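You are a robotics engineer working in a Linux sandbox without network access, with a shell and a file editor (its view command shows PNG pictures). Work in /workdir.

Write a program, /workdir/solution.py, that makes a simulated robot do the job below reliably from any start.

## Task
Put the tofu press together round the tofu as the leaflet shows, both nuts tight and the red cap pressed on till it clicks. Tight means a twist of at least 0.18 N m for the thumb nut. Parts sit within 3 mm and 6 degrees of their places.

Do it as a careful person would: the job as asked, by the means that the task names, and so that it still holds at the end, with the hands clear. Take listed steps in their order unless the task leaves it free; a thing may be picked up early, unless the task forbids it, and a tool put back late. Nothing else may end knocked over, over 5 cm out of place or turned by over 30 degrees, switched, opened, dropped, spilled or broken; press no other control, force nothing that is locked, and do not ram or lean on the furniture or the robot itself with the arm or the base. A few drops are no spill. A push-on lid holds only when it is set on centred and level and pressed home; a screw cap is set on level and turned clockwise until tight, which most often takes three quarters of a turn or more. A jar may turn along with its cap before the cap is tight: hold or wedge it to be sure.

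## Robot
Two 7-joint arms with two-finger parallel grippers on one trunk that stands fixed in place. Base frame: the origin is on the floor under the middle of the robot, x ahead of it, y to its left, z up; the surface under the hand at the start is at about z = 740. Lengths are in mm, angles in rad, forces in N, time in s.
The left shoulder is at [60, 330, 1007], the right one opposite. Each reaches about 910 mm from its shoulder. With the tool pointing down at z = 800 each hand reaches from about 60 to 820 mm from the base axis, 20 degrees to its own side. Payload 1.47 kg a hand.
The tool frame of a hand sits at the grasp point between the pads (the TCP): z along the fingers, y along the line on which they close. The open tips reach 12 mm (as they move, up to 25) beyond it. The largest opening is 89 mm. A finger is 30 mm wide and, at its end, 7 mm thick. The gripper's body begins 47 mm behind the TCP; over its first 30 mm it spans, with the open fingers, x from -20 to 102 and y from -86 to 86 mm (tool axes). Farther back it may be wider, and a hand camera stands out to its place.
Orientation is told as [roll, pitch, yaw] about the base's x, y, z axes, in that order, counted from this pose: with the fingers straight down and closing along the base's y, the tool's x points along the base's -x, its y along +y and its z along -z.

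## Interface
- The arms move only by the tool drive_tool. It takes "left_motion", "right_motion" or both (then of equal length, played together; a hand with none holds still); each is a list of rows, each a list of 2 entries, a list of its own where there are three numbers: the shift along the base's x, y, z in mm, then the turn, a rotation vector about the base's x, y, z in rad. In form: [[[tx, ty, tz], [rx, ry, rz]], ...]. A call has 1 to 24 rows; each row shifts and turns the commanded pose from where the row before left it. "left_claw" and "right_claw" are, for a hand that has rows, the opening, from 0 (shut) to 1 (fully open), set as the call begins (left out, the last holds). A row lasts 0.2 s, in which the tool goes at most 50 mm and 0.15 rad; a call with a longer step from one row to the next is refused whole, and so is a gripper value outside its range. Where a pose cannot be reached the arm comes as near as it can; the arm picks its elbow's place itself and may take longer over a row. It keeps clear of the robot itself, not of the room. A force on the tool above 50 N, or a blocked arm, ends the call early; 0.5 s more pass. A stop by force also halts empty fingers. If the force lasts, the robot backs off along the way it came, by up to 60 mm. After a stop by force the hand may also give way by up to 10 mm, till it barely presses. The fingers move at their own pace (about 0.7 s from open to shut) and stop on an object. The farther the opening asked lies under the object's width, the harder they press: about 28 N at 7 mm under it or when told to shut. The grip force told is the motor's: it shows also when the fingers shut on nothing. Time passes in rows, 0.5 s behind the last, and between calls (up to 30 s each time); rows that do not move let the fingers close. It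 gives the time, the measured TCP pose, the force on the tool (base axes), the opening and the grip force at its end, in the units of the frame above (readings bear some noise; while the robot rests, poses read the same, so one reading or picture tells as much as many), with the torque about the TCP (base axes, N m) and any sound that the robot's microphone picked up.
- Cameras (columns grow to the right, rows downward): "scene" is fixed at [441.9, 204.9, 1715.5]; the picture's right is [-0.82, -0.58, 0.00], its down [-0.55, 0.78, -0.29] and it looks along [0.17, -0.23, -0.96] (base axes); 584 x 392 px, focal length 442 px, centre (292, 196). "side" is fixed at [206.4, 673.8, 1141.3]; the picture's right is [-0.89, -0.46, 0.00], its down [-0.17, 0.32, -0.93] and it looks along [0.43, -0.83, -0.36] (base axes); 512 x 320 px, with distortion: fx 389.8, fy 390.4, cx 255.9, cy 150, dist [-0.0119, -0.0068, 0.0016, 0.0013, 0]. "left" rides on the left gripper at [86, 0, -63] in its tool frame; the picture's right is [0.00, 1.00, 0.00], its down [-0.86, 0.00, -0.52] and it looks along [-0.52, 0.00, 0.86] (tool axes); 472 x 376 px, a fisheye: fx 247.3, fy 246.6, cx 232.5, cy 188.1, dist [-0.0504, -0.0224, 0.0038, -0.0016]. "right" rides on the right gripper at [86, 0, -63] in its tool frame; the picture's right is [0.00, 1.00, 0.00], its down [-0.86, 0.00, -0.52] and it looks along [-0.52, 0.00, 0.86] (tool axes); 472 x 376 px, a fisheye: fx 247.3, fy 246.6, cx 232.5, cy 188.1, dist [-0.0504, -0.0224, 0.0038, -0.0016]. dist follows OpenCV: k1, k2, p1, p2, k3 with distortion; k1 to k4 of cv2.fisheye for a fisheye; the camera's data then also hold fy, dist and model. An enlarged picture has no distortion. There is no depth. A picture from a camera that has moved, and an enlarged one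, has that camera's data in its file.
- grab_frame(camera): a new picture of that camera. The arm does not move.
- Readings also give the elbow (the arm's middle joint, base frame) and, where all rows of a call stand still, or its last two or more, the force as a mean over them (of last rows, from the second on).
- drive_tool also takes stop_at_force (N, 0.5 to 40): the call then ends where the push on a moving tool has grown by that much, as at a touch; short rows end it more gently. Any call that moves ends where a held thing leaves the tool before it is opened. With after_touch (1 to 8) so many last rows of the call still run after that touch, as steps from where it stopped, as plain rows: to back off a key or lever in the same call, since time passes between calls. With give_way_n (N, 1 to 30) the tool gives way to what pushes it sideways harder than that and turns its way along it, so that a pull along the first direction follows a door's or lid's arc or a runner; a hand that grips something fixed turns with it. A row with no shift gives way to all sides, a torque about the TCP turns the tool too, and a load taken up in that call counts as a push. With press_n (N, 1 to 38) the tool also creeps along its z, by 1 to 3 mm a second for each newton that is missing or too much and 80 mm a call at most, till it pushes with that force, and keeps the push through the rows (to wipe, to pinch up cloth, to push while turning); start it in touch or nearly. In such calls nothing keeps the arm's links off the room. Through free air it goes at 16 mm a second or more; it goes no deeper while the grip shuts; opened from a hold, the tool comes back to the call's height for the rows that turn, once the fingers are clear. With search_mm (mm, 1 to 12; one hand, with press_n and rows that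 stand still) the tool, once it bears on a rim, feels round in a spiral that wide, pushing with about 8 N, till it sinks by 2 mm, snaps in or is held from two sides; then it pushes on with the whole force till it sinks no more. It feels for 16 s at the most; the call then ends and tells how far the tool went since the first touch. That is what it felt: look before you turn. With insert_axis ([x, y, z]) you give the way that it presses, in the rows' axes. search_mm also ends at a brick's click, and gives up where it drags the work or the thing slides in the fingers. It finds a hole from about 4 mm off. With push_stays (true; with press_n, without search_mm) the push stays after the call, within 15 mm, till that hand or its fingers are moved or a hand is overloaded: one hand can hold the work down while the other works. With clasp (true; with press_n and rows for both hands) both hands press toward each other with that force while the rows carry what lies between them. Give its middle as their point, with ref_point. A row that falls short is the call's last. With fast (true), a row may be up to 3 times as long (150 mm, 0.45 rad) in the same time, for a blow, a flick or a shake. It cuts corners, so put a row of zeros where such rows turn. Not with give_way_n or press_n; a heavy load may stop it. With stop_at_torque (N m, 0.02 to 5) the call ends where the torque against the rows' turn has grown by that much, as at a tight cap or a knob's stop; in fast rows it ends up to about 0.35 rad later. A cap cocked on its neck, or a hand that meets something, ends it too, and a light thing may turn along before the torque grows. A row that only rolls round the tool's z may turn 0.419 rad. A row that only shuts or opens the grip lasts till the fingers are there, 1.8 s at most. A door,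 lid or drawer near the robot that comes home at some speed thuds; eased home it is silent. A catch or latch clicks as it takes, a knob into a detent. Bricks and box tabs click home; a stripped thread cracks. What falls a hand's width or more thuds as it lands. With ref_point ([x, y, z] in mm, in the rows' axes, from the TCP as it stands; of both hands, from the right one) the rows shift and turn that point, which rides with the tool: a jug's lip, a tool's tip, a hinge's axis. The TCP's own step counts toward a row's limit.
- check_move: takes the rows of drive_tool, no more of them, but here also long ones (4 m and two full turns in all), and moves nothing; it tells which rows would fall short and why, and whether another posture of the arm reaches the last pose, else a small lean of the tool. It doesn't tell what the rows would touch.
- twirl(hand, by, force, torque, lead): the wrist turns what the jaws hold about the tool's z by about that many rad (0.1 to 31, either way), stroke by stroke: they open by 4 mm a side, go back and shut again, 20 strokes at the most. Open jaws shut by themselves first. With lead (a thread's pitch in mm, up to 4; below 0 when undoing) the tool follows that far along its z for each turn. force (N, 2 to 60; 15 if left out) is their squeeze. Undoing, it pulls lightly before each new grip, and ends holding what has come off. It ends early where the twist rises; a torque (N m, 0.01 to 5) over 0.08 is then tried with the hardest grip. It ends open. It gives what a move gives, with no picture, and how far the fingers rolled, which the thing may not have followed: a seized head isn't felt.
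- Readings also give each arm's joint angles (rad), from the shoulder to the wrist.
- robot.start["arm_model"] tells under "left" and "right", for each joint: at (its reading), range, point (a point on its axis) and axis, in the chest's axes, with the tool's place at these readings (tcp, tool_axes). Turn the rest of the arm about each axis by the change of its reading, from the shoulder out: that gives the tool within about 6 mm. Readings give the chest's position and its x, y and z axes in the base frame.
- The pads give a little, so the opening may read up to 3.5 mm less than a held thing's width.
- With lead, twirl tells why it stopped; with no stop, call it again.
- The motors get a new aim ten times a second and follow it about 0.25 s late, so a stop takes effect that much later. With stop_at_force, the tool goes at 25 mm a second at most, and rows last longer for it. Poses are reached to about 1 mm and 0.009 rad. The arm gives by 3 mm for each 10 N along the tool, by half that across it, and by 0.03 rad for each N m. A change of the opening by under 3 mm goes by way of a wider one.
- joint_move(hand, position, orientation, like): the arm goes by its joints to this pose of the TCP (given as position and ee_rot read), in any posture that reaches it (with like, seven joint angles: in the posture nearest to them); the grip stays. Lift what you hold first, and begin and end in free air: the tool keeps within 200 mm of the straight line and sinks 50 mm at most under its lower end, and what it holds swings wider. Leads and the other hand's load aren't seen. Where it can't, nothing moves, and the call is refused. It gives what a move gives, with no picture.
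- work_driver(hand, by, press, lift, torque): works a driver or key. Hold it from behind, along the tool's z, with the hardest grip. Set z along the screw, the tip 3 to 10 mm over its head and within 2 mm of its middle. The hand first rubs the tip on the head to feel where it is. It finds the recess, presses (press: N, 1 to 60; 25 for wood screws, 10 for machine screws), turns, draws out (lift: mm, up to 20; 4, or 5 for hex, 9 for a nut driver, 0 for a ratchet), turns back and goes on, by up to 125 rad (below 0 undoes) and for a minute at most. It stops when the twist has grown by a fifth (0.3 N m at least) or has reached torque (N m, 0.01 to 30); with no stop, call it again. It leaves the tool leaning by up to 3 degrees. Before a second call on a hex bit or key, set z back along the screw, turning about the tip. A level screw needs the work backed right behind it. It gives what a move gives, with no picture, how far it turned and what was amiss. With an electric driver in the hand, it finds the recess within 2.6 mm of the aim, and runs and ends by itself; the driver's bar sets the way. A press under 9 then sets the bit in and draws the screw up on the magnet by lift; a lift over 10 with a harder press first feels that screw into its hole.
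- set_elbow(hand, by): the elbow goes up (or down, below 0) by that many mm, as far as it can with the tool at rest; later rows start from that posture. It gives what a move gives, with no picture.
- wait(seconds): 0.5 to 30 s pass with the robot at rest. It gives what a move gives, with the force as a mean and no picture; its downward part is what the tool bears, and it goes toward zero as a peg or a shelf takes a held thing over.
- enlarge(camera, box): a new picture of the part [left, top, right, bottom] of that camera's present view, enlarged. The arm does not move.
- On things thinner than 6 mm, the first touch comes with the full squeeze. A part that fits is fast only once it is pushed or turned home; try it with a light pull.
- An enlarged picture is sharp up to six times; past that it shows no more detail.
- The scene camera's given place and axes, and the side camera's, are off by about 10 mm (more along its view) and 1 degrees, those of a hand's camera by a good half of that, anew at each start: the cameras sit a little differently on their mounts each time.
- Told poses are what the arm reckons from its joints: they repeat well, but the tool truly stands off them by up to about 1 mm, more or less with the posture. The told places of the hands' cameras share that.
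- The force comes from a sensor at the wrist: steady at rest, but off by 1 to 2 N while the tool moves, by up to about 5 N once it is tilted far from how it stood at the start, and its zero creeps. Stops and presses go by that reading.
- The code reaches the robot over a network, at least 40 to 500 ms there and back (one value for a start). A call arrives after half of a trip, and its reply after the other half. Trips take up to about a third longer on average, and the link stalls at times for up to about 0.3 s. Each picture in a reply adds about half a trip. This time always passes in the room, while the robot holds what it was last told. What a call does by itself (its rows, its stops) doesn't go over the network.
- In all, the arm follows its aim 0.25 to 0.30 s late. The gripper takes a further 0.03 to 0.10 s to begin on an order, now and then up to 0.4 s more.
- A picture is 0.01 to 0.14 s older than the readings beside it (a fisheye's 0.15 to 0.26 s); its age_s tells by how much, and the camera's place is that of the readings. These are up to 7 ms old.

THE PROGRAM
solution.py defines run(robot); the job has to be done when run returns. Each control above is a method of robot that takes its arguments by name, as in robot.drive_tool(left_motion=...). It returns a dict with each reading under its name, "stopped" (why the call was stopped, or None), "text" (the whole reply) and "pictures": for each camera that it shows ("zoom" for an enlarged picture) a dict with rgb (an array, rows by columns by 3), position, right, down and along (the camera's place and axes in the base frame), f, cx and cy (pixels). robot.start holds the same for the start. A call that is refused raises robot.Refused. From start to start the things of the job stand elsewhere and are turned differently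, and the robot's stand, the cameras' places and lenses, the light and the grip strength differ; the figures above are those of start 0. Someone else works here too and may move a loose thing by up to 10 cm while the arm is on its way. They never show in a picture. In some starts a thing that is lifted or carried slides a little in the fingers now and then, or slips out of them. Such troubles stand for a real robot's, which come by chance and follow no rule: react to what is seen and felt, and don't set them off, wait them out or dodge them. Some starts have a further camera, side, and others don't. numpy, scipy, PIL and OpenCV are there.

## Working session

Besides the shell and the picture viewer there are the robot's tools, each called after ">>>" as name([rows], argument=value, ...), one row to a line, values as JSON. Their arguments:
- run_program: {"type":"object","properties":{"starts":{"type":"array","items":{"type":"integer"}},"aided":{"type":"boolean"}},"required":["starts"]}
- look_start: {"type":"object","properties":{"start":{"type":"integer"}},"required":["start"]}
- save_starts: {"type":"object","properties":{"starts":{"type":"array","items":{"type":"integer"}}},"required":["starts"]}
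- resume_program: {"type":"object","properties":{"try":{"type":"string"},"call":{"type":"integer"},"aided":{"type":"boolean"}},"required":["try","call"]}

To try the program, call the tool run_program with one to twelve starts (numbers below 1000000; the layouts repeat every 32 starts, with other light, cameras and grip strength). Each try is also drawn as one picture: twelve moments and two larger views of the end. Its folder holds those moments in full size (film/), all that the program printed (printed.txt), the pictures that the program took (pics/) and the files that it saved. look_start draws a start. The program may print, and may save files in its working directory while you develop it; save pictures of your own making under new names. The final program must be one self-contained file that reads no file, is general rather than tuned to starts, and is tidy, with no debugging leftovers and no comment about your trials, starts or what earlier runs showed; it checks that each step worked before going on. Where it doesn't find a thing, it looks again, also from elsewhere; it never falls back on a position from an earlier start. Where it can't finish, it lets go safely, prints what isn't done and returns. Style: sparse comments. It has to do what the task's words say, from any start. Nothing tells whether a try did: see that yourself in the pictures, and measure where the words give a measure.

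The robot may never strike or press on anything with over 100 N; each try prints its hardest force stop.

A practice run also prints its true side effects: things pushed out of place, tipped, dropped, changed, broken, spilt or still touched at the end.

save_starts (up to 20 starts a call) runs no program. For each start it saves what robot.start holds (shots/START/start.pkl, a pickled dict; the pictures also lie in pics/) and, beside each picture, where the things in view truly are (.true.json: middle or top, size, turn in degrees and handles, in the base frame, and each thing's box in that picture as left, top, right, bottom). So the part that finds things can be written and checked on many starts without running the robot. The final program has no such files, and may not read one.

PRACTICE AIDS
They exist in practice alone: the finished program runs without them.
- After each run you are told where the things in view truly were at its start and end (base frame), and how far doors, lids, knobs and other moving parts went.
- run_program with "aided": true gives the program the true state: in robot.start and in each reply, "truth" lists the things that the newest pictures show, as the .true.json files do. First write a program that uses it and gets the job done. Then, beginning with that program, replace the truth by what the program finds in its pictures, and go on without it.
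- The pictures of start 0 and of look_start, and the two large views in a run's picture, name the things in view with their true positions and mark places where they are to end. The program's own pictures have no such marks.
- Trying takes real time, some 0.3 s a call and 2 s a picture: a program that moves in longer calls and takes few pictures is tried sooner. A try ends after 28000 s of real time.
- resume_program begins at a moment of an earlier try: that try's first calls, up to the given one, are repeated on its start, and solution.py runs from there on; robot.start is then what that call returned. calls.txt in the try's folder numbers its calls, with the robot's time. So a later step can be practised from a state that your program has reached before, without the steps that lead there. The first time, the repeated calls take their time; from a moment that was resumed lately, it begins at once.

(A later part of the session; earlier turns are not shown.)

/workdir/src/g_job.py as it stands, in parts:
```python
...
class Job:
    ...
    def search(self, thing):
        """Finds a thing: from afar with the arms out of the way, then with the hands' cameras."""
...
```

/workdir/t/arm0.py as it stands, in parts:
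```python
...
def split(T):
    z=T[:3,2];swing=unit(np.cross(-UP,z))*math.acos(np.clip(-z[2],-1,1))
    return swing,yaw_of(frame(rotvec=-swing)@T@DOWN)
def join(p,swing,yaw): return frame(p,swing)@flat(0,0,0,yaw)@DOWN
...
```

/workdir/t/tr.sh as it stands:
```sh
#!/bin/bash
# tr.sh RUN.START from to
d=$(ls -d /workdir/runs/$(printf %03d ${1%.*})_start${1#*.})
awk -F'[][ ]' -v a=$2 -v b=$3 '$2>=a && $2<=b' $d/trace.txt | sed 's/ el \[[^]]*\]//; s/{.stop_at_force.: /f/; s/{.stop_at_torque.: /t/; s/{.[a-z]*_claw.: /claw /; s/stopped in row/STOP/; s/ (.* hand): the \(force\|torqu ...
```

```bash
cd /workdir && for s in 41 39 40; do echo == $s; awk '/== mount grid/{n=1} /== mount tofu/{n=0} n==1' runs/021_start$s/trace.txt | grep "force.: 3\|fit base\|fit grid\|chose\|SETB\|moved drain" | sed 's/ el \[[^]]*\]//; s/{.stop_at_force.: /f/; s/stopped in row.*//' | cut -c1-125; done
```

```text
== 41
[85 182s] chose left tilt 20 cost 0.57 open 67 
[88 187s]    fit grid 0.94 [484.3 342.2 739.8] 122.1 [-0.  0.] d [ 6.7  3.4 -0.2] err [ 1.3  0.2 -0.2] 1.1 tilt 0/0
[89 187s] chose left tilt 20 cost 0.57 open 67 
[92 192s]    fit grid 0.99 [484.6 342.5 739.5] 122.2 [-0.  0.] d [ 0.3  0.3 -0.2] err [ 1.6  0.5 -0.5] 1.2 tilt 0/0
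[96 199s]    moved drain grid [483. 343. 774.] 122.0 0
[96 199s]    fit grid 0.93 [484.7 343.  765.2] 122.1 [-0.4  0.1] d [0.3 0.5 0.1] err [ 1.7  0.1 -0.8] 0.1 tilt 0/0
[100 207s]    moved drain grid [599.  57. 802.] 24.0 1
[100 207s]    fit grid 0.92 [598.9  56.5 793.6] 24.2 [-0.  -0.1] d [0.  0.2 0. ] err [-0.1 -0.6 -0.4] 0.2 tilt 0/1
[101 207s]    fit base 0.96 [603.9  48.2 739.7] 25.3 [ 0. -0.] d [ 0.9 -0.8 -0.1] err [ 0.9 -0.9  0.2] 1.3 tilt 0/0
[106 216s]   . l 10 [  0.    0.  -13.9] f3} [583.6, 46.9, 801.4] F [0.2, -0.6, -0.4] M -0.07 w 49.3 27.3 j7 -2.293 
[110 220s]    fit grid 0.91 [600.6  55.6 793.4] 25.7 [-0.2  0. ] d [ 0.1  0.2 -0. ] err [ 0.5 -1.4 -0.6] 0.7 tilt 0/0
[111 220s]    fit base 0.95 [604.2  48.1 739.8] 25.3 [ 0.  -0.1] d [ 0.4 -0.1  0.1] err [ 1.3 -1.1  0.3] 1.3 tilt 0/0
[116 229s]   . l 10 [  0.    0.  -13.8] f3} [583.6, 47.1, 801.9] F [0.4, -0.8, -1.0] M -0.07 w 49.3 27.3 j7 -2.297 
[120 234s]    fit grid 0.95 [601.1  56.1 792.3] 25.2 [0.2 0. ] d [-0.1  0.  -0. ] err [ 0.1 -0.9 -0.7] 0.2 tilt 0/0
[121 234s]    fit base 0.92 [604.1  48.  739.7] 25.3 [ 0.  -0.2] d [-0.2 -0.  -0.1] err [ 1.1 -1.2  0.2] 1.3 tilt 0/0
[126 243s]   . l 10 [  0.    0.  -13.8] f3} [584.5, 47.1, 802.4] F [-0.5, -0.2, 0.1] M -0.02 w 49.3 26.8 j7 -2.292 
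[130 247s]    fit grid 0.94 [599.6  54.8 792.9] 25.3 [-0.1  0.1] d [ 0.1  0.  -0. ] err [ 0.6 -1.2 -0.1] 0.3 tilt 0/0
[131 247s]    fit base 0.95 [604.2  48.1 739.7] 25.2 [ 0.  -0.2] d [ 0.1  0.1 -0. ] err [ 1.2 -1.2  0.2] 1.2 tilt 0/0
[136 256s]   . l 10 [  0.    0.  -13.7] f3} [583.1, 47.2, 801.2] F [1.2, -0.5, -1.3] M -0.11 w 49.3 27.8 j7 -2.292 
[140 261s]    fit grid 0.96 [600.6  55.9 793.1] 25.0 [-0.3  0.1] d [-0.   0.  -0.1] err [ 0.5 -1.1  0.1] 1.0 tilt 0/0
[141 261s]    fit base 0.94 [604.1  48.3 739.6] 25.2 [ 0.  -0.3] d [-0.1  0.2 -0.1] err [ 1.1 -1.1  0.1] 1.2 tilt 0/0
[146 269s]   . l 10 [  0.    0.  -13.9] f3} [583.8, 47.6, 801.8] F [-0.4, -0.7, 0.2] M -0.03 w 49.3 27.9 j7 -2.285 
[150 274s]    fit grid 0.95 [600.3  55.  792.3] 25.0 [-0.3  0.1] d [0.2 0.  0.1] err [ 0.3 -1.  -0.7] 1.0 tilt 0/0
[151 274s]    fit base 0.94 [604.2  48.1 739.7] 25.2 [ 0.  -0.3] d [ 0.1 -0.1  0.1] err [ 1.2 -1.2  0.2] 1.2 tilt 0/0
[156 283s]   . l 10 [  0.   0. -14.] f3} [584.2, 47.2, 802.0] F [0.0, 0.1, 0.1] M -0.04 w 49.3 27.5 j7 -2.288 
[160 287s]    fit grid 0.98 [601.1  56.1 792.7] 25.6 [0.3 0.3] d [-0.2  0.  -0.1] err [ 1.1 -0.9 -0.3] 0.6 tilt 0/0
[161 287s]    fit base 0.94 [604.1  48.2 739.7] 25.3 [ 0.  -0.3] d [-0.   0.1  0. ] err [ 1.2 -1.1  0.2] 1.3 tilt 0/0
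[166 296s]   . l 10 [  0.    0.  -14.2] f3} [584.0, 48.7, 802.3] F [-0.2, -0.1, -0.1] M 0.0 w 49.3 26.9 j7 -2.288 
[170 300s]    fit grid 0.95 [600.5  54.3 792.6] 25.1 [ 0.  -0.1] d [-0.  -0.1 -0. ] err [ 0.5 -0.7 -0.4] 0.1 tilt 0/0
[171 300s]    fit base 0.98 [604.2  48.  739.7] 25.2 [ 0.  -0.3] d [ 0.  -0.2 -0. ] err [ 1.2 -1.3  0.2] 1.2 tilt 0/0
[176 308s]   . l 9 [  0.    0.  -13.3] f3} [583.5, 46.2, 802.7] F [-0.1, 0.5, -0.1] M -0.02 w 49.3 27.4 j7 -2.278 
[180 313s]    fit grid 0.97 [599.4  56.3 793. ] 25.4 [-0.1  0. ] d [ 0.1  0.  -0. ] err [ 0.4 -0.7 -0. ] 0.4 tilt 0/0
[181 313s]    fit base 0.95 [604.3  48.2 739.6] 25.2 [ 0.1 -0.3] d [ 0.1  0.1 -0.1] err [ 1.3 -1.2  0.1] 1.2 tilt 0/0
[186 322s]   . l 9 [  0.    0.  -13.5] f3} [582.8, 47.4, 801.1] F [1.7, -1.1, -1.1] M -0.12 w 49.3 27.4 j7 -2.283 
[190 326s]    fit grid 1.00 [602.   55.2 792.6] 25.0 [ 0. -0.] d [ 0.1  0.2 -0. ] err [ 1.  -0.8 -0.4] 1.0 tilt 0/0
[191 326s]    fit base 0.93 [604.1  48.3 739.6] 25.2 [ 0.  -0.4] d [-0.2  0.1  0. ] err [ 1.2 -1.1  0.1] 1.2 tilt 0/0
[196 335s]   . l 10 [  0.    0.  -14.1] f3} [584.4, 47.0, 802.2] F [-0.4, 0.0, -0.1] M -0.03 w 49.3 27.4 j7 -2.285 
[200 340s]    moved drain grid [602.  57. 801.] 25.0 0
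[200 340s]    fit grid 0.98 [602.2  56.  792.9] 25.5 [-0.3  0.3] d [-0.2 -0.  -0.1] err [ 0.2 -0.9 -0.1] 0.5 tilt 0/0
[201 340s]    fit base 0.91 [603.9  48.2 739.6] 25.2 [ 0.  -0.4] d [-0.2 -0.1 -0.1] err [ 0.9 -1.3  0.1] 1.2 tilt 0/0
[206 348s]   . l 10 [  0.    0.  -13.9] f3} [585.3, 48.5, 803.3] F [0.0, -0.5, -0.7] M -0.01 w 49.3 27.1 j7 -2.285 
[210 353s]    moved drain grid [598.  55. 801.] 25.0 0
[210 353s]    fit grid 0.96 [598.7  54.8 792.4] 25.4 [ 0.1 -0. ] d [ 0.3 -0.   0.1] err [ 0.7 -0.2 -0.6] 0.4 tilt 0/0
[211 353s]    fit base 0.96 [604.2  48.4 739.6] 25.2 [ 0.  -0.4] d [ 0.3  0.2 -0. ] err [ 1.2 -1.   0.1] 1.2 tilt 0/0
[216 362s]   . l 10 [  0.   0. -14.] f3} [582.5, 47.3, 802.1] F [0.5, 0.0, -0.6] M -0.01 w 49.3 27.4 j7 -2.276 
[220 367s]    moved drain grid [599.  58. 801.] 24.0 0
[220 367s]    fit grid 0.99 [599.3  57.6 792.5] 25.2 [-0.2 -0. ] d [-0.1 -0.  -0. ] err [ 0.3 -0.4 -0.5] 1.2 tilt 0/0
[221 367s]    fit base 0.94 [604.1  48.1 739.7] 25.2 [ 0.  -0.4] d [-0.  -0.3  0.1] err [ 1.2 -1.3  0.2] 1.2 tilt 0/0
[226 376s]   . l 9 [  0.    0.  -13.4] f3} [583.3, 47.9, 801.8] F [0.3, -1.2, 0.2] M -0.07 w 49.3 27.5 j7 -2.393 
[229 379s]    moved drain grid [600.  55. 801.] 24.0 0
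[229 379s]    fit grid 0.98 [601.2  53.8 792.6] 25.2 [ 0.1 -0.1] d [ 0.  -0.1 -0. ] err [ 1.2 -1.3 -0.4] 1.2 tilt 0/0
[230 379s]    fit base 0.97 [604.2  48.2 739.7] 25.2 [ 0.  -0.4] d [0.1 0.  0. ] err [ 1.3 -1.2  0.2] 1.2 tilt 0/0
[235 388s]   . l 10 [  0.    0.  -13.5] f3} [584.4, 46.3, 802.5] F [-0.2, 0.3, 0.2] M -0.02 w 49.3 27.3 j7 -2.386 
[236 389s] !! SETBACK the grid does not go down onto its seat
[238 391s]    moved drain grid [601.  54. 822.] 24.0 0
[247 411s]    moved drain grid [499. 161. 748.] 24.0 0
[248 411s] chose left tilt 20 cost 0.57 open 67 
[253 423s]    fit grid 0.94 [499.8 160.3 739.9] 25.4 [0. 0.] d [-0.2  0.3 -0.1] err [ 0.8 -0.7 -0.1] 1.4 tilt 0/0
[253 423s]    fit base 0.98 [606.5  49.6 739.7] 25.3 [ 0.  -0.4] d [ 2.3  1.4 -0. ] err [3.5 0.2 0.2] 1.3 tilt 0/0
[254 423s] chose left tilt 20 cost 0.57 open 67 
[257 428s]    fit grid 0.98 [499.9 160.  739.8] 25.3 [-0. -0.] d [ 0.1 -0.3 -0.1] err [ 0.9 -1.  -0.2] 1.3 tilt 0/0
[261 436s]    moved drain grid [499. 160. 773.] 25.0 0
[261 436s]    fit grid 0.99 [500.2 159.  764.1] 25.8 [-0.4 -0.1] d [-0.2 -0.3 -0.9] err [ 1.2 -1.  -0.9] 0.8 tilt 0/0
[264 441s]    moved drain grid [602.  58. 801.] 25.0 0
[264 441s]    fit grid 0.98 [602.8  57.2 792.5] 25.2 [-0.1 -0.1] d [-0.2 -0.2 -0.1] err [ 0.8 -0.9 -0.5] 0.2 tilt 0/0
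[265 441s]    fit base 0.93 [603.9  48.  739.7] 25.2 [ 0.  -0.4] d [-2.6 -1.6 -0.1] err [ 0.9 -1.5  0.2] 1.2 tilt 0/0
[270 450s]   . l 10 [  0.    0.  -13.8] f3} [585.3, 48.1, 799.0] F [0.4, -0.6, 0.2] M -0.03 w 49.6 28.0 j7 -2.381 
[273 453s]    moved drain grid [600.  56. 772.] 25.0 0
[273 453s]    fit base 0.90 [604.   48.3 739.7] 25.2 [ 0.  -0.4] d [0.1 0.4 0.1] err [ 1.1 -1.1  0.2] 1.2 tilt 0/0
[273 453s]    fit grid 0.94 [600.3  56.  763.7] 25.2 [ 0.  -0.4] d [-0.3  0.5 -0.1] err [ 0.3 -0.1 -0.3] 0.2 tilt 0/0
== 39
[120 199s]    fit base 0.74 [502.5   6.9 743.4] 154.4 [-0.2  0.9] d [-2.5 -0.9  3.4] err [3.3 4.  3.9] -179.6 tilt 1/0
[120 199s]    fit base 0.73 [502.5   6.9 743.4] 154.4 [-0.1  1.1] d [-0.  0.  0.] err [3.4 4.1 3.9] -179.6 tilt 1/0
[120 199s]    fit base 0.90 [503.    6.6 743.2] -25.6 [-0.5  0.1] d [ 0.5 -0.3 -0.2] err [3.4 2.7 3.7] 0.4 tilt 1/0
[122 204s]    fit base 0.64 [507.9  15.3 731.9] 154.5 [-0.2 -0.3] d [ 8.1  2.4 -8.1] err [ 8.6 11.  -7.6] -179.5 tilt 0/0
[122 204s]    fit base 0.65 [508.   15.4 731.6] 154.5 [-0.3 -0.5] d [ 0.2  0.1 -0.3] err [ 8.6 10.9 -7.9] -179.5 tilt 1/0
[122 204s]    fit base 0.72 [507.8  15.3 732. ] -25.5 [-0.2 -0.2] d [-0.1  0.   0.1] err [ 8.5 11.1 -7.5] 0.5 tilt 0/0
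[124 208s]    fit base 0.64 [496.2   5.9 744.3] 154.5 [0.4 0.4] d [ 1.  -1.6  4.3] err [-2.3  2.4  4.8] -179.5 tilt 1/0
[124 208s]    fit base 0.64 [496.2   5.9 744.3] 154.5 [0.4 0.5] d [-0. -0.  0.] err [-2.3  2.4  4.8] -179.5 tilt 1/0
[124 208s]    fit base 0.92 [496.1   6.  744.3] -25.5 [ 0.1 -0.3] d [-0.1  0.1 -0. ] err [-2.8  1.7  4.8] 0.5 tilt 0/0
[126 213s]    fit base 0.93 [496.8   1.9 744.2] -25.5 [ 0.2 -0.1] d [0.9 4.1 4.2] err [-1.9 -2.2  4.7] 0.5 tilt 0/0
[126 213s]    fit base 0.93 [496.8   1.9 744.2] -25.5 [ 0.2 -0.1] d [-0. -0. -0.] err [-1.9 -2.2  4.7] 0.5 tilt 0/0
[126 213s]    fit base 0.69 [496.8   1.9 744.2] 154.5 [ 0.2 -0.2] d [ 0. -0. -0.] err [-2.  -2.3  4.7] -179.5 tilt 0/0
[128 218s]    fit base 0.92 [500.5   1.2 744.4] -25.5 [0.1 0.2] d [-1.2  1.8  4.4] err [ 1.7 -2.5  4.9] 0.5 tilt 0/0
[128 218s]    fit base 0.92 [500.5   1.2 744.4] -25.5 [0.1 0.3] d [-0. -0. -0.] err [ 1.7 -2.5  4.9] 0.5 tilt 0/0
[128 218s]    fit base 0.66 [500.4   1.2 744.3] 154.5 [-0.   0.2] d [-0.1  0.  -0. ] err [ 1.4 -2.5  4.8] -179.5 tilt 0/0
[128 218s] !! SETBACK the views of the base do not agree
[139 238s]    fit base 0.91 [500.1   1.2 744.1] -25.5 [0.1 0.2] d [-1.   1.7  4.1] err [ 1.2 -2.6  4.6] 0.5 tilt 0/0
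[139 238s]    fit base 0.91 [500.1   1.2 744.1] -25.5 [0.1 0.2] d [-0.  0.  0.] err [ 1.2 -2.5  4.6] 0.5 tilt 0/0
[139 238s]    fit base 0.69 [500.    1.2 744. ] 154.5 [-0.   0.2] d [-0.1 -0.  -0.1] err [ 1.  -2.6  4.5] -179.5 tilt 0/0
[141 243s]    fit base 0.94 [496.6   2.2 744. ] -25.5 [ 0.3 -0.1] d [2.7 3.3 4. ] err [-2.1 -1.9  4.5] 0.5 tilt 0/0
[143 247s]    fit base 0.64 [496.3   5.8 743.9] 154.5 [0.4 0.4] d [ 0.3 -1.9  3.9] err [-2.2  2.3  4.4] -179.5 tilt 1/0
[143 247s]    fit base 0.65 [496.3   5.8 744. ] 154.5 [0.4 0.5] d [-0.  -0.   0.1] err [-2.2  2.4  4.5] -179.5 tilt 1/0
[143 247s]    fit base 0.94 [496.2   6.  743.8] -25.5 [ 0.1 -0.3] d [-0.1  0.1 -0.1] err [-2.7  1.6  4.3] 0.5 tilt 0/0
[145 251s]    fit base 0.66 [507.7  15.5 731.6] 154.5 [-0.3 -0.5] d [ 8.4  2.3 -8.4] err [ 8.3 11.  -7.9] -179.5 tilt 1/0
[145 251s]    fit base 0.66 [508.   15.7 731.1] 154.4 [-0.5 -0.8] d [ 0.3  0.2 -0.5] err [ 8.3 10.7 -8.4] -179.6 tilt 1/0
[145 251s]    fit base 0.71 [507.6  15.6 731.6] -25.6 [-0.4 -0.4] d [-0.1  0.1 -0. ] err [ 8.1 11.1 -7.9] 0.4 tilt 1/0
[145 251s]    fit base 0.97 [499.    8.3 743.8] -25.4 [-0.1 -0.4] d [2.8 2.4 3.8] err [-0.1  3.9  4.3] 0.6 tilt 0/0
[148 257s]    fit base 0.68 [502.6   6.8 743.4] 154.5 [-0.2  0.9] d [-0.5 -0.6  3.4] err [3.4 3.9 3.9] -179.5 tilt 1/0
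[148 257s]    fit base 0.69 [502.6   6.8 743.4] 154.4 [-0.2  1. ] d [ 0. -0.  0.] err [3.4 4.  3.9] -179.6 tilt 1/0
[148 257s]    fit base 0.90 [503.    6.5 743.2] -25.6 [-0.5  0.1] d [ 0.4 -0.3 -0.2] err [3.5 2.6 3.7] 0.4 tilt 0/0
[149 257s] chose left tilt 20 cost 0.57 open 67 
[154 270s]    fit grid 0.97 [685.9 113.3 740.1] 79.4 [-0. -0.] d [0.3 1.5 0.1] err [-0.1  1.3  0.1] 0.4 tilt 0/0
[154 270s]    fit base 0.91 [498.4   1.8 740. ] -25.6 [-0.  0.] d [-0.9 -2.9  0. ] err [-0.6 -2.2  0.5] 0.4 tilt 0/0
[155 270s] chose left tilt 20 cost 0.57 open 67 
[158 275s]    fit grid 0.99 [685.8 113.4 740.4] 79.4 [-0. -0.] d [-0.1  0.1  0.2] err [-0.2  1.4  0.4] 0.4 tilt 0/0
[162 281s]    moved drain grid [686. 112. 773.] 80.0 0
[162 281s]    fit grid 0.98 [685.5 113.2 765.6] 79.5 [ 0.2 -0.1] d [-0.5 -0.3 -0. ] err [-0.4  1.2  0.6] -0.5 tilt 0/0
[168 293s]    moved drain grid [501.   6. 802.] -25.0 0
[168 293s]    fit grid 0.99 [501.4   7.5 794.4] -25.4 [-0.  -0.3] d [ 0.  -0.3  0. ] err [0.4 1.5 0.4] -0.4 tilt 0/0
[169 293s]    fit base 0.98 [499.5   4.7 740.2] -25.6 [-0.  0.] d [1.1 2.9 0.2] err [0.4 0.7 0.7] 0.4 tilt 0/0
[174 300s]   . l 10 [  0.    0.  -14.5] f3} [520.0, 4.2, 801.6] F [0.2, 0.4, -0.1] M -0.04 w 49.2 26.2 j7 0.503 
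[177 303s]    moved drain grid [502.  10. 802.] -25.0 0
[177 303s]    fit grid 0.99 [502.8  11.5 794. ] -25.4 [-0.1  0.1] d [-0.2 -0.2  0. ] err [0.8 1.5 0. ] -0.4 tilt 0/0
[178 303s]    fit base 0.96 [499.4   4.6 740.1] -25.6 [-0.1  0. ] d [-0.1 -0.1 -0.1] err [0.4 0.6 0.6] 0.4 tilt 0/0
[183 311s]   . l 10 [  0.    0.  -14.4] f3} [519.5, 4.1, 801.2] F [0.3, 0.3, -0.9] M -0.04 w 49.2 26.6 j7 0.499 
[186 314s]    fit grid 0.99 [504.3  11.2 792.9] -25.5 [-0.1  0.1] d [-0.2 -0.3  0. ] err [ 0.3  1.2 -0.1] 0.5 tilt 0/0
[187 314s]    fit base 1.00 [499.3   4.8 740. ] -25.6 [-0.1  0. ] d [-0.1  0.2 -0.2] err [0.2 0.8 0.5] 0.4 tilt 0/0
[192 321s]   . l 10 [  0.    0.  -14.1] f3} [519.8, 3.9, 802.0] F [-0.2, 0.2, -0.5] M -0.01 w 49.2 26.6 j7 0.489 
[195 324s]    fit grid 0.99 [502.   12.3 793.8] -25.5 [0.3 0. ] d [-0. -0.  0.] err [ 0.   1.3 -0.2] 0.5 tilt 0/0
[196 324s]    fit base 0.96 [499.6   4.8 740.3] -25.6 [-0.1  0. ] d [0.3 0.  0.3] err [0.5 0.8 0.8] 0.4 tilt 0/0
[201 333s]   . l 10 [  0.    0.  -14.3] f3} [519.1, 4.1, 797.9] F [0.3, -0.1, 0.1] M -0.02 w 49.2 26.7 j7 0.511 
[204 336s]    moved drain grid [503.  10. 772.] -26.0 0
[204 336s]    fit base 0.94 [499.6   4.2 740.2] -25.5 [-0.1 -0. ] d [-0.1 -0.5 -0. ] err [0.5 0.2 0.7] 0.5 tilt 0/0
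[204 336s]    fit grid 0.99 [502.8  10.7 764.1] -25.4 [-0.1  0. ] d [-0.2 -0.7 -0.1] err [-0.2  0.7  0.1] 0.6 tilt 0/0
== 40
[107 164s]    fit base 0.91 [500.   20.1 735.3] 177.1 [-0.1  0.2] d [ 2.3 -2.5 -4.7] err [-1.2  1.3 -4.2] 1.1 tilt 0/0
[107 164s]    fit base 0.91 [500.   20.1 735.3] 177.1 [-0.1  0.2] d [-0.  0. -0.] err [-1.2  1.3 -4.2] 1.1 tilt 0/0
[107 164s]    fit base 0.63 [500.   20.2 735. ] -2.9 [-0.  -0.4] d [-0.   0.1 -0.3] err [-1.1  0.7 -4.5] -178.9 tilt 0/0
[109 169s]    fit base 0.95 [500.3  19.9 735.2] 177.1 [-0.1 -0.2] d [ 4.3  2.3 -4.8] err [-0.8  0.7 -4.3] 1.1 tilt 0/0
[111 172s]    fit base 0.95 [500.5  20.3 735.1] 177.1 [ 0.2 -0.4] d [-1.3  2.4 -4.9] err [-0.3  0.8 -4.4] 1.1 tilt 0/0
[113 176s]    fit base 0.62 [501.2  20.3 737.3] -2.9 [ 0.  -0.8] d [-6.7  1.2 -2.7] err [ 0.2  0.3 -2.2] -178.9 tilt 1/0
[113 176s]    fit base 0.62 [501.2  20.3 737.3] -2.9 [ 0.1 -0.9] d [-0.  0.  0.] err [ 0.2  0.2 -2.2] -178.9 tilt 1/0
[113 176s]    fit base 0.92 [501.2  20.  736.6] 177.1 [ 0.2 -0.2] d [-0.  -0.3 -0.7] err [ 0.4  0.8 -2.9] 1.1 tilt 0/0
[115 181s]    fit base 0.66 [504.1  20.6 737.8] -2.8 [ 0.1 -1.4] d [-1.6 -2.1 -2.2] err [ 3.3 -0.1 -1.7] -178.8 tilt 1/0
[115 181s]    fit base 0.65 [500.3  19.9 735.9] -2.9 [ 0.5 -0.2] d [-3.8 -0.6 -2. ] err [-0.2  0.6 -3.6] -178.9 tilt 1/0
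[115 181s]    fit base 0.97 [500.3  19.9 735.8] 177.1 [0.3 0.1] d [-3.8 -0.6 -2. ] err [-0.3  1.  -3.7] 1.1 tilt 0/0
[116 181s] chose left tilt 20 cost 0.57 open 67 
[120 189s]    fit grid 0.97 [591.  260.2 740.1] 175.1 [-0.  0.] d [0.7 1.6 0.1] err [-0.   0.2  0.1] 0.1 tilt 0/0
[121 189s] chose left tilt 20 cost 0.57 open 67 
[124 193s]    moved drain grid [586. 209. 748.] 171.0 0
[124 193s]    fit grid 0.16 [582.3 259.8 740.1] 171.9 [-0.  0.] d [-8.7 -0.4  0. ] err [-3.7 50.8  0.1] 0.9 tilt 0/0
[124 193s]    fit grid 1.00 [586.3 209.5 740.2] 171.6 [ 0. -0.] d [-0.2  0.6  0.2] err [0.3 0.5 0.2] 0.6 tilt 0/0
[125 193s] chose left tilt 20 cost 0.57 open 67 
[127 198s]    fit grid 0.94 [585.7 209.6 740.1] 171.7 [-0.  0.] d [-0.6  0.1 -0.1] err [-0.3  0.6  0.1] 0.7 tilt 0/0
[128 198s] chose left tilt 20 cost 0.57 open 67 
[131 202s]    fit grid 1.00 [585.7 210.1 740.2] 171.6 [-0. -0.] d [-0.   0.4  0.1] err [-0.3  1.1  0.2] 0.6 tilt 0/0
[135 208s]    moved drain grid [586. 210. 773.] 171.0 0
[135 208s]    fit grid 0.95 [586.4 210.7 765.4] 171.1 [-0.3 -0.3] d [1.  0.6 0.9] err [0.3 0.6 0.4] 0.1 tilt 0/0
[139 215s]    moved drain grid [500.  10. 800.] 177.0 0
[139 215s]    fit grid 0.97 [499.7  10.6 793. ] 177.2 [-0. -0.] d [-0.1 -0.   0. ] err [-0.3  0.6  1. ] 0.2 tilt 0/0
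[140 215s]    fit base 0.91 [500.5  19.8 740.1] 177.1 [0.  0.1] d [ 0.1 -0.2  0.1] err [-0.5  0.9  0.6] 1.1 tilt 0/0
[145 223s]   . l 10 [  0.   0. -14.] f3} [517.7, 10.6, 802.1] F [0.6, 0.7, -0.9] M -0.07 w 49.7 27.4 j7 0.682 
[148 226s]    fit grid 0.97 [500.2  12.4 793.5] 177.3 [-0. -0.] d [ 0.  -0.2  0. ] err [0.2 0.4 0.5] 0.3 tilt 0/0
[149 226s]    fit base 0.94 [500.6  19.6 740.2] 177.1 [0.1 0.1] d [ 0.1 -0.3  0.1] err [-0.3  0.7  0.7] 1.1 tilt 0/0
[154 234s]   . l 10 [  0.    0.  -14.2] f3} [518.0, 10.7, 802.1] F [0.5, 0.5, -1.2] M -0.04 w 49.7 27.3 j7 0.684 
[157 237s]    fit grid 0.97 [499.3  11.3 793.1] 176.8 [-0.  0.] d [ 0.1  0.1 -0. ] err [0.3 0.3 1.1] 0.8 tilt 0/0
[158 237s]    fit base 0.93 [500.8  19.8 740.3] 177.1 [0.1 0.2] d [0.2 0.3 0.1] err [-0.1  1.1  0.8] 1.1 tilt 0/0
[163 245s]   . l 10 [  0.    0.  -14.3] f3} [517.5, 10.5, 798.8] F [0.7, 0.7, 0.3] M -0.07 w 49.7 26.8 j7 0.691 
[166 248s]    moved drain grid [500.  11. 772.] 177.0 0
[166 248s]    fit base 0.91 [500.6  19.5 740.4] 177.0 [0.1 0.2] d [-0.2 -0.3  0.1] err [-0.3  0.7  0.9] 1.0 tilt 0/0
[166 248s]    fit grid 0.92 [499.8  11.7 764.4] 178.0 [0.1 0.2] d [-0.4  0.1 -0.1] err [-0.2  0.8  0.4] 1.0 tilt 0/0
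```

```bash
cd /workdir && cat > t/short.py <<'E'
import re,glob,sys,numpy as np,collections
res=collections.defaultdict(list)
for r in sys.argv[1:]:
  for d in sorted(glob.glob('/workdir/runs/%03d_*'%int(r))):
    part=None;ins=False;z=None;cur=None
    for l in open(d+'/trace.txt'):
        if '== mount' in l: part=l.split()[4]
        if '-- insert' in l: ins=True;cur=[];res[part].append(cur)
        elif '-- ' in l: ins=False
        m=re.search(r'\. [lr] \d+ \[([^\]]*)\] (.*?)\[([^\]]*)\] F',l)
        if m:
            p=eval(m.group(3));f=re.search(r"force': (\d+)",m.group(2))
            if ins and f and int(f.group(1))<12:
                goal=z+float(m.group(1).split()[2])+4;cur.append(('' if f.group(1)=='3' else '>')+'%.1f'%(p[2]-goal))
            z=p[2]
for k,v in res.items(): print(k,' | '.join(' '.join(c) for c in v if c));print()
E
python3 t/short.py 20 21; t/tr.sh 21.32 8 26 | grep "fit base"; echo; t/tr.sh 21.39 8 25 | grep "fit base"; grep -n "REFUSED" -B6 -A25 runs/021_start36/trace.txt | sed 's/ el \[[^]]*\]//' | cut -c1-190
```

```text
cap 1.4 | 0.3 | 0.8 | 8.0 | 1.5 | 8.7 | 7.7 | 0.7 | 1.6 | 8.9 | 8.3 | 1.0 | 9.6 9.6 9.6 8.6 10.0 9.0 10.3 8.7 9.1 10.2 10.2 1.7 | 4.7 0.9 | 6.9 9.5 2.8 | 7.6 1.7 | 7.8 7.9 8.1 8.4 7.9 0.5 | 7.8 7.7 8.1 0.9 | 1.4 | 1.9 | 8.2 8.3 8.7 8.2 1.0 | 7.3 7.8 8.0 8.6 0.7 | 1.0 | 7.6 8.0 8.6 0.9 | 8.0 0.8

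grid 3.2 -0.2 | -0.1 | -0.6 | 0.5 | -0.8 | 0.4 | -0.3 | 0.8 | -1.0 | 3.8 3.4 -0.3 | 0.6 | -0.9 | 0.3 | -0.5 | 0.0 | 0.1 | 2.9 | -0.6 | 0.6 | 3.3 3.0 4.0 -0.3 | 3.9 3.8 0.4 | 3.5 3.9 4.4 3.2 3.9 4.0 4.2 4.6 3.1 4.1 5.2 4.0 3.6 4.2 | -0.7 | 0.0 | 0.1

tofu 0.7 | -0.4 | -0.1 | -0.1 | -0.2 | -0.1 | -0.4 | -0.6 | -0.1 | -0.4 | -0.2 | -0.8 | -0.6 | 0.2 | -0.1 | -0.2 | -0.3 | 0.2 | -0.2 | -0.2 | -0.2 | -0.2 | -0.4 | 0.2 | -0.4

mould -3.9 0.0 | -3.8 1.3 | -3.9 0.1 | -5.2 1.2 | -3.5 0.2 | -4.9 0.9 | -4.2 0.7 | -5.3 2.0 | -5.2 0.9 | -5.0 2.2 | -5.2 1.5 | -3.7 -0.5 | -4.9 0.9 | -5.0 1.5 | -4.0 0.0 | -4.2 0.9 | -4.4 0.5 | -5.3 5.5 | -4.8 1.1 | -4.8 1.7 | -4.7 1.3 | -4.0 0.3 | -3.7 -0.4 | -5.3 1.7

plate -0.2 | -1.3 | -0.3 | -0.6 | -0.3 | 10.8 11.0 10.9 10.9 -0.9 | 11.3 -0.7 | -0.6 | -1.0 | -0.1 | 7.8 -1.2 | -0.3 | -1.0 | -0.3 | -0.9 | -0.4 | 0.6 | 0.6 | 0.3 | 0.1 | -0.9 | -0.5 | -0.3 | 0.1

bar -0.5 | -0.4 | -0.3 | -0.2 | -0.3 | 0.2 | -0.1 | 0.6 | 0.2 | 24.1 24.4 23.7 22.9 >2.1 | 1.1 | -0.1 | 3.9 | 0.0 | -0.7 | 0.0 | 3.3 | -0.1 | 2.7 | 22.3 >0.5 | 21.8 >-0.1 | -0.2 | 0.3 | -0.5

nut 6.8 | 7.3 | 7.0 | 6.3 | 6.3 | 7.0 | 7.4 | 7.8 | 7.6 | 6.9 | 7.5 | 6.5 | 8.2 | 7.8 | 6.5 | 6.8 | 7.4 | 7.5 | 7.0 | 7.7 | 7.9 | 7.0 | 7.5 | 7.2 | 7.1 | 7.2 | 7.5 | 7.6 | 6.4 | 7.2 | 5.8 | 7.4 | 8.0 | 7.3 | 7.4 | 7.1 | 7.4 | 7.0 | 8.2 | 8.1 | 7.2 | 7.6 | 7.0 | 7.1 | 7.5 | 7.6 | 7.7 | 7.0

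[12 16s]    fit base 0.64 [639.1 -23.8 731.3] 90.2 [ 0.6 -1.9] d [ 5.8  1.5 -8.7] err [-5.1  4.  -8.2] -179.8 tilt 2/0
[12 16s]    fit base 0.60 [639.2 -23.6 730.8] 90.1 [ 0.5 -2.1] d [ 0.1  0.2 -0.5] err [-5.2  3.8 -8.7] -179.9 tilt 2/0
[12 16s]    fit base 0.88 [635.3 -25.6 737.9] -90.0 [-0.1 -0.6] d [-3.9 -1.8  6.6] err [-9.9  3.6 -1.6] -0.0 tilt 1/0
[17 28s]    fit base 0.68 [651.  -34.7 746.4] 90.0 [-0.3  0.1] d [-4.4 -0.3  6.4] err [ 5.6 -4.5  6.9] -180.0 tilt 0/0
[17 28s]    fit base 0.67 [651.  -34.7 746.4] 90.0 [-0.3  0.1] d [ 0.  0. -0.] err [ 5.6 -4.5  6.9] -180.0 tilt 0/0
[17 28s]    fit base 0.97 [651.  -34.7 746.4] -89.9 [-0.4  0. ] d [-0. -0. -0.] err [ 5.5 -4.6  6.9] 0.1 tilt 0/0
[19 32s]    fit base 0.57 [642.8 -36.8 747. ] 90.1 [1.7 0.4] d [-2.2  4.2  7. ] err [-0.3 -6.3  7.5] -179.9 tilt 2/0
[19 32s]    fit base 0.57 [642.6 -36.8 747.2] 90.1 [2.  0.3] d [-0.1  0.   0.2] err [ 0.  -6.3  7.7] -179.9 tilt 2/0
[19 32s]    fit base 0.92 [643.  -36.8 746.2] -89.9 [0.1 0.2] d [ 0.3 -0.  -0.8] err [-1.8 -6.6  6.7] 0.1 tilt 0/0
[21 37s]    fit base 0.75 [631.1 -28.8 737.3] -89.9 [0.3 0.1] d [-2.2 -1.9 -2.7] err [-13.5   1.4  -2.2] 0.1 tilt 0/0
[21 37s]    fit base 0.76 [631.1 -28.8 737.2] -89.9 [0.4 0.1] d [-0.1 -0.  -0.1] err [-13.5   1.4  -2.3] 0.1 tilt 0/0
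[21 37s]    fit base 0.61 [630.4 -28.2 735.4] 90.3 [2.  0.6] d [-0.7  0.6 -1.9] err [-12.3   2.5  -4.1] -179.7 tilt 2/0
[23 42s]    fit base 0.95 [641.5 -22.8 746. ] -89.9 [ 0.2 -0.2] d [ 6.5 -1.9  6. ] err [-3.3  7.1  6.5] 0.1 tilt 0/0
[26 47s]    fit base 0.60 [649.6 -21.3 745.6] 90.1 [-0.1  0.5] d [ 0.5 -1.5  5.6] err [4.5 9.2 6.1] -179.9 tilt 0/0
[26 47s]    fit base 0.58 [649.6 -21.3 745.6] 90.1 [-0.1  0.5] d [-0.  -0.   0.1] err [4.5 9.3 6.1] -179.9 tilt 1/0
[26 47s]    fit base 0.79 [649.7 -23.2 746.4] -89.9 [ 0.  -0.3] d [ 0.  -1.9  0.8] err [4.7 6.5 6.9] 0.1 tilt 0/0

[8 10s]    fit base 0.93 [513.4  -5.3 734.5] -25.5 [-0.7  0.6] d [ 1.3  1.8 -5.5] err [13.5 -8.6 -5. ] 0.5 tilt 1/0
[8 10s]    fit base 0.94 [513.5  -5.2 734.3] -25.5 [-0.8  0.5] d [ 0.1  0.  -0.2] err [13.5 -8.6 -5.3] 0.5 tilt 1/0
[8 10s]    fit base 0.65 [513.4  -5.2 734.2] 154.6 [-0.3  0.6] d [ 0.   0.  -0.2] err [14.1 -8.5 -5.3] -179.4 tilt 1/0
[13 19s]    fit base 0.57 [501.9   4.7 736.4] 154.3 [0.1 0.5] d [ 6.3  0.8 -3.6] err [ 3.1  1.3 -3.1] -179.7 tilt 0/0
[13 19s]    fit base 0.62 [500.    5.5 736.8] 154.2 [0.3 0.9] d [-2.   0.8  0.3] err [ 1.3  2.6 -2.8] -179.8 tilt 1/0
[13 19s]    fit base 0.75 [501.9   4.7 736.4] -25.8 [0.2 0.6] d [0. 0. 0.] err [ 3.2  1.4 -3.1] 0.2 tilt 1/0
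[15 24s]    fit base 0.94 [502.6  -0.2 745.4] -25.7 [-0.1 -0. ] d [ 5.4 -4.4  5.4] err [ 3.5 -4.3  5.9] 0.3 tilt 0/0
[19 30s]    fit base 0.94 [503.8   4.9 745.4] -25.7 [-0.1 -0.2] d [3.2 0.6 5.4] err [4.8 0.6 5.9] 0.3 tilt 0/0
[22 35s]    fit base 0.93 [499.1   8.9 745.8] -25.7 [ 0.1 -0.2] d [-1.4  0.   5.8] err [0.2 4.7 6.3] 0.3 tilt 0/0
[22 35s]    fit base 0.93 [499.1   8.9 745.8] -25.7 [ 0.2 -0.2] d [-0.  0.  0.] err [0.3 4.7 6.3] 0.3 tilt 0/0
[22 35s]    fit base 0.57 [499.    8.9 745.7] 154.3 [ 0.1 -0.3] d [-0.1  0.  -0.1] err [0.1 4.5 6.2] -179.7 tilt 0/0
[25 40s]    fit base 0.91 [494.2   6.  745.8] -25.6 [ 0.3 -0.1] d [-0.9  0.7  5.8] err [-4.5  1.9  6.3] 0.4 tilt 0/0
[25 40s]    fit base 0.91 [494.2   6.  745.9] -25.6 [ 0.3 -0.1] d [-0.  0.  0.] err [-4.5  1.9  6.4] 0.4 tilt 0/0
[25 40s]    fit base 0.59 [494.1   6.2 745.6] 154.2 [0.  0.2] d [-0.1  0.2 -0.3] err [-4.9  2.5  6.1] -179.8 tilt 0/0
780-[545 821s]   . l 3 [  0.1  -0.4 -10.9]  [577.4, 2.7, 919.1] F [0.5, -0.2, -1.6] M -0.01 w 31.7 27.4 j7 2.21 
781-[546 822s]   . l 2 [-0.1 -0.1 -2. ]  [576.7, 2.1, 916.9] F [0.3, -0.2, -1.6] M -0.01 w 31.7 27.1 j7 2.211 
782-[547 823s]   . l 2 [ 0.2  0.1 -1.9]  [577.4, 2.5, 915.7] F [0.2, -0.3, -1.7] M -0.01 w 31.7 27.6 j7 2.21 
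783-[548 824s]   . l 2 [-0.  -0.  -2.1]  [576.9, 2.3, 913.8] F [0.3, -0.4, -1.8] M -0.01 w 31.7 27.6 j7 2.213 
784-[549 826s]   . l 12 [  0.    0.  -16.6] {'stop_at_force': 3} [577.3, 2.5, 908.5] F [0.5, -0.2, -1.1] M 0.0 w 31.4 27.2 j7 2.213 stopped in row 5 (left hand): the force on th
785-[549 826s] -- screw_down left real 1223 cpu 99
786:[549 826s] REFUSED drive_tool row 1 steps farther than a row can; nothing moved
787-[550 826s] -- clear_hands real 1223 cpu 99
788-[551 827s]   . l 5 [ 0.  0. 20.] {'stop_at_force': 8} [576.9, 2.6, 908.2] F [-0.1, 0.0, -2.0] M 0.0 w 31.4 26.9 j7 2.211 stopped in row 3 (left hand): the force on th
789-[552 828s]   . l 1 [0. 0. 0.] {'left_claw': 41.4} [577.4, 2.3, 908.6] F [0.4, -0.2, -1.3] M -0.01 w 41.6 0.0 j7 2.211 
790-[553 831s]   . l 9 [-147.9  212.1   16.4]  [429.2, 214.0, 924.9] F [0.7, -0.5, -1.4] M -0.01 w 41.6 0.1 j7 2.316 
791-[554 832s]   . l 4 [-73.7 106.5   0.1]  [355.4, 320.9, 924.8] F [0.8, 0.1, -1.4] M -0.02 w 41.6 0.0 j7 2.302 
792-[555 834s]   . l 7 [-55.4  79.1  82.3]  [300.1, 399.7, 1007.6] F [0.4, -0.3, -1.5] M 0.0 w 41.6 0.1 j7 2.253 
793-[556 834s] look scene v158
794-[556 834s]    moved thumb nut [577.  -7. 883.] 161.0 0
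795-[556 834s] -- search nut real 1234 cpu 99
796-[557 834s] look scene v159
797-[558 834s] look scene v160
798-[558 834s] -- inspect nut real 1236 cpu 100
799-[559 837s]   . l 1 [0. 0. 0.] {'left_claw': 88.9} [300.2, 399.6, 1007.6] F [0.6, -0.3, -1.5] M -0.01 w 88.8 0.1 j7 2.253 
800-[560 838s]   . l 5 [ 65.6 -73.5 -67.6]  [366.3, 326.0, 940.6] F [0.1, -0.9, -1.5] M -0.01 w 88.8 0.2 j7 2.307 
801-[561 840s]   . l 5 [ 108.7 -122.5   -0.6]  [475.2, 203.6, 939.5] F [0.6, -0.2, -1.6] M -0.01 w 88.8 0.1 j7 2.297 
802-[562 842s]   . l 9 [ 130.9 -147.1    0.5]  [606.1, 56.8, 939.9] F [0.4, -0.6, -1.5] M 0.0 w 88.8 0.0 j7 2.227 
803-[563 842s] look left v161
804-[564 846s]   . l 16 [ 46.  -31.4   0.1]  [652.0, 26.0, 939.9] F [0.5, -0.2, -1.4] M -0.01 w 88.8 0.0 j7 0.775 
805-[565 846s] look left v162
806-[566 850s]   . l 16 [-29.2 -47.7   0.1]  [622.9, -22.6, 940.3] F [0.6, -0.2, -1.5] M -0.01 w 88.8 0.1 j7 -0.599 
807-[567 850s] look left v163
808-[568 852s]   . l set_elbow [0. 0. 0.] {'by': 200} [622.9, -22.5, 940.2] F [0.6, -0.4, -1.0] M -0.01 w 88.8 0.0 j7 -0.651  left hand out of reach, approached as far as the arm can: row 1
809-[569 852s]   . l set_elbow [0. 0. 0.] {'by': 200} [623.0, -22.3, 940.1] F [0.4, -0.3, -1.3] M -0.01 w 88.8 0.0 j7 -0.651  left hand out of reach, approached as far as the arm can: row 1
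810-[570 856s]   . l 16 [-48.4  28.1  -0.1]  [574.6, 6.5, 939.9] F [0.5, -0.1, -1.4] M -0.01 w 88.8 0.0 j7 -2.082 
811-[571 856s] look left v164
```

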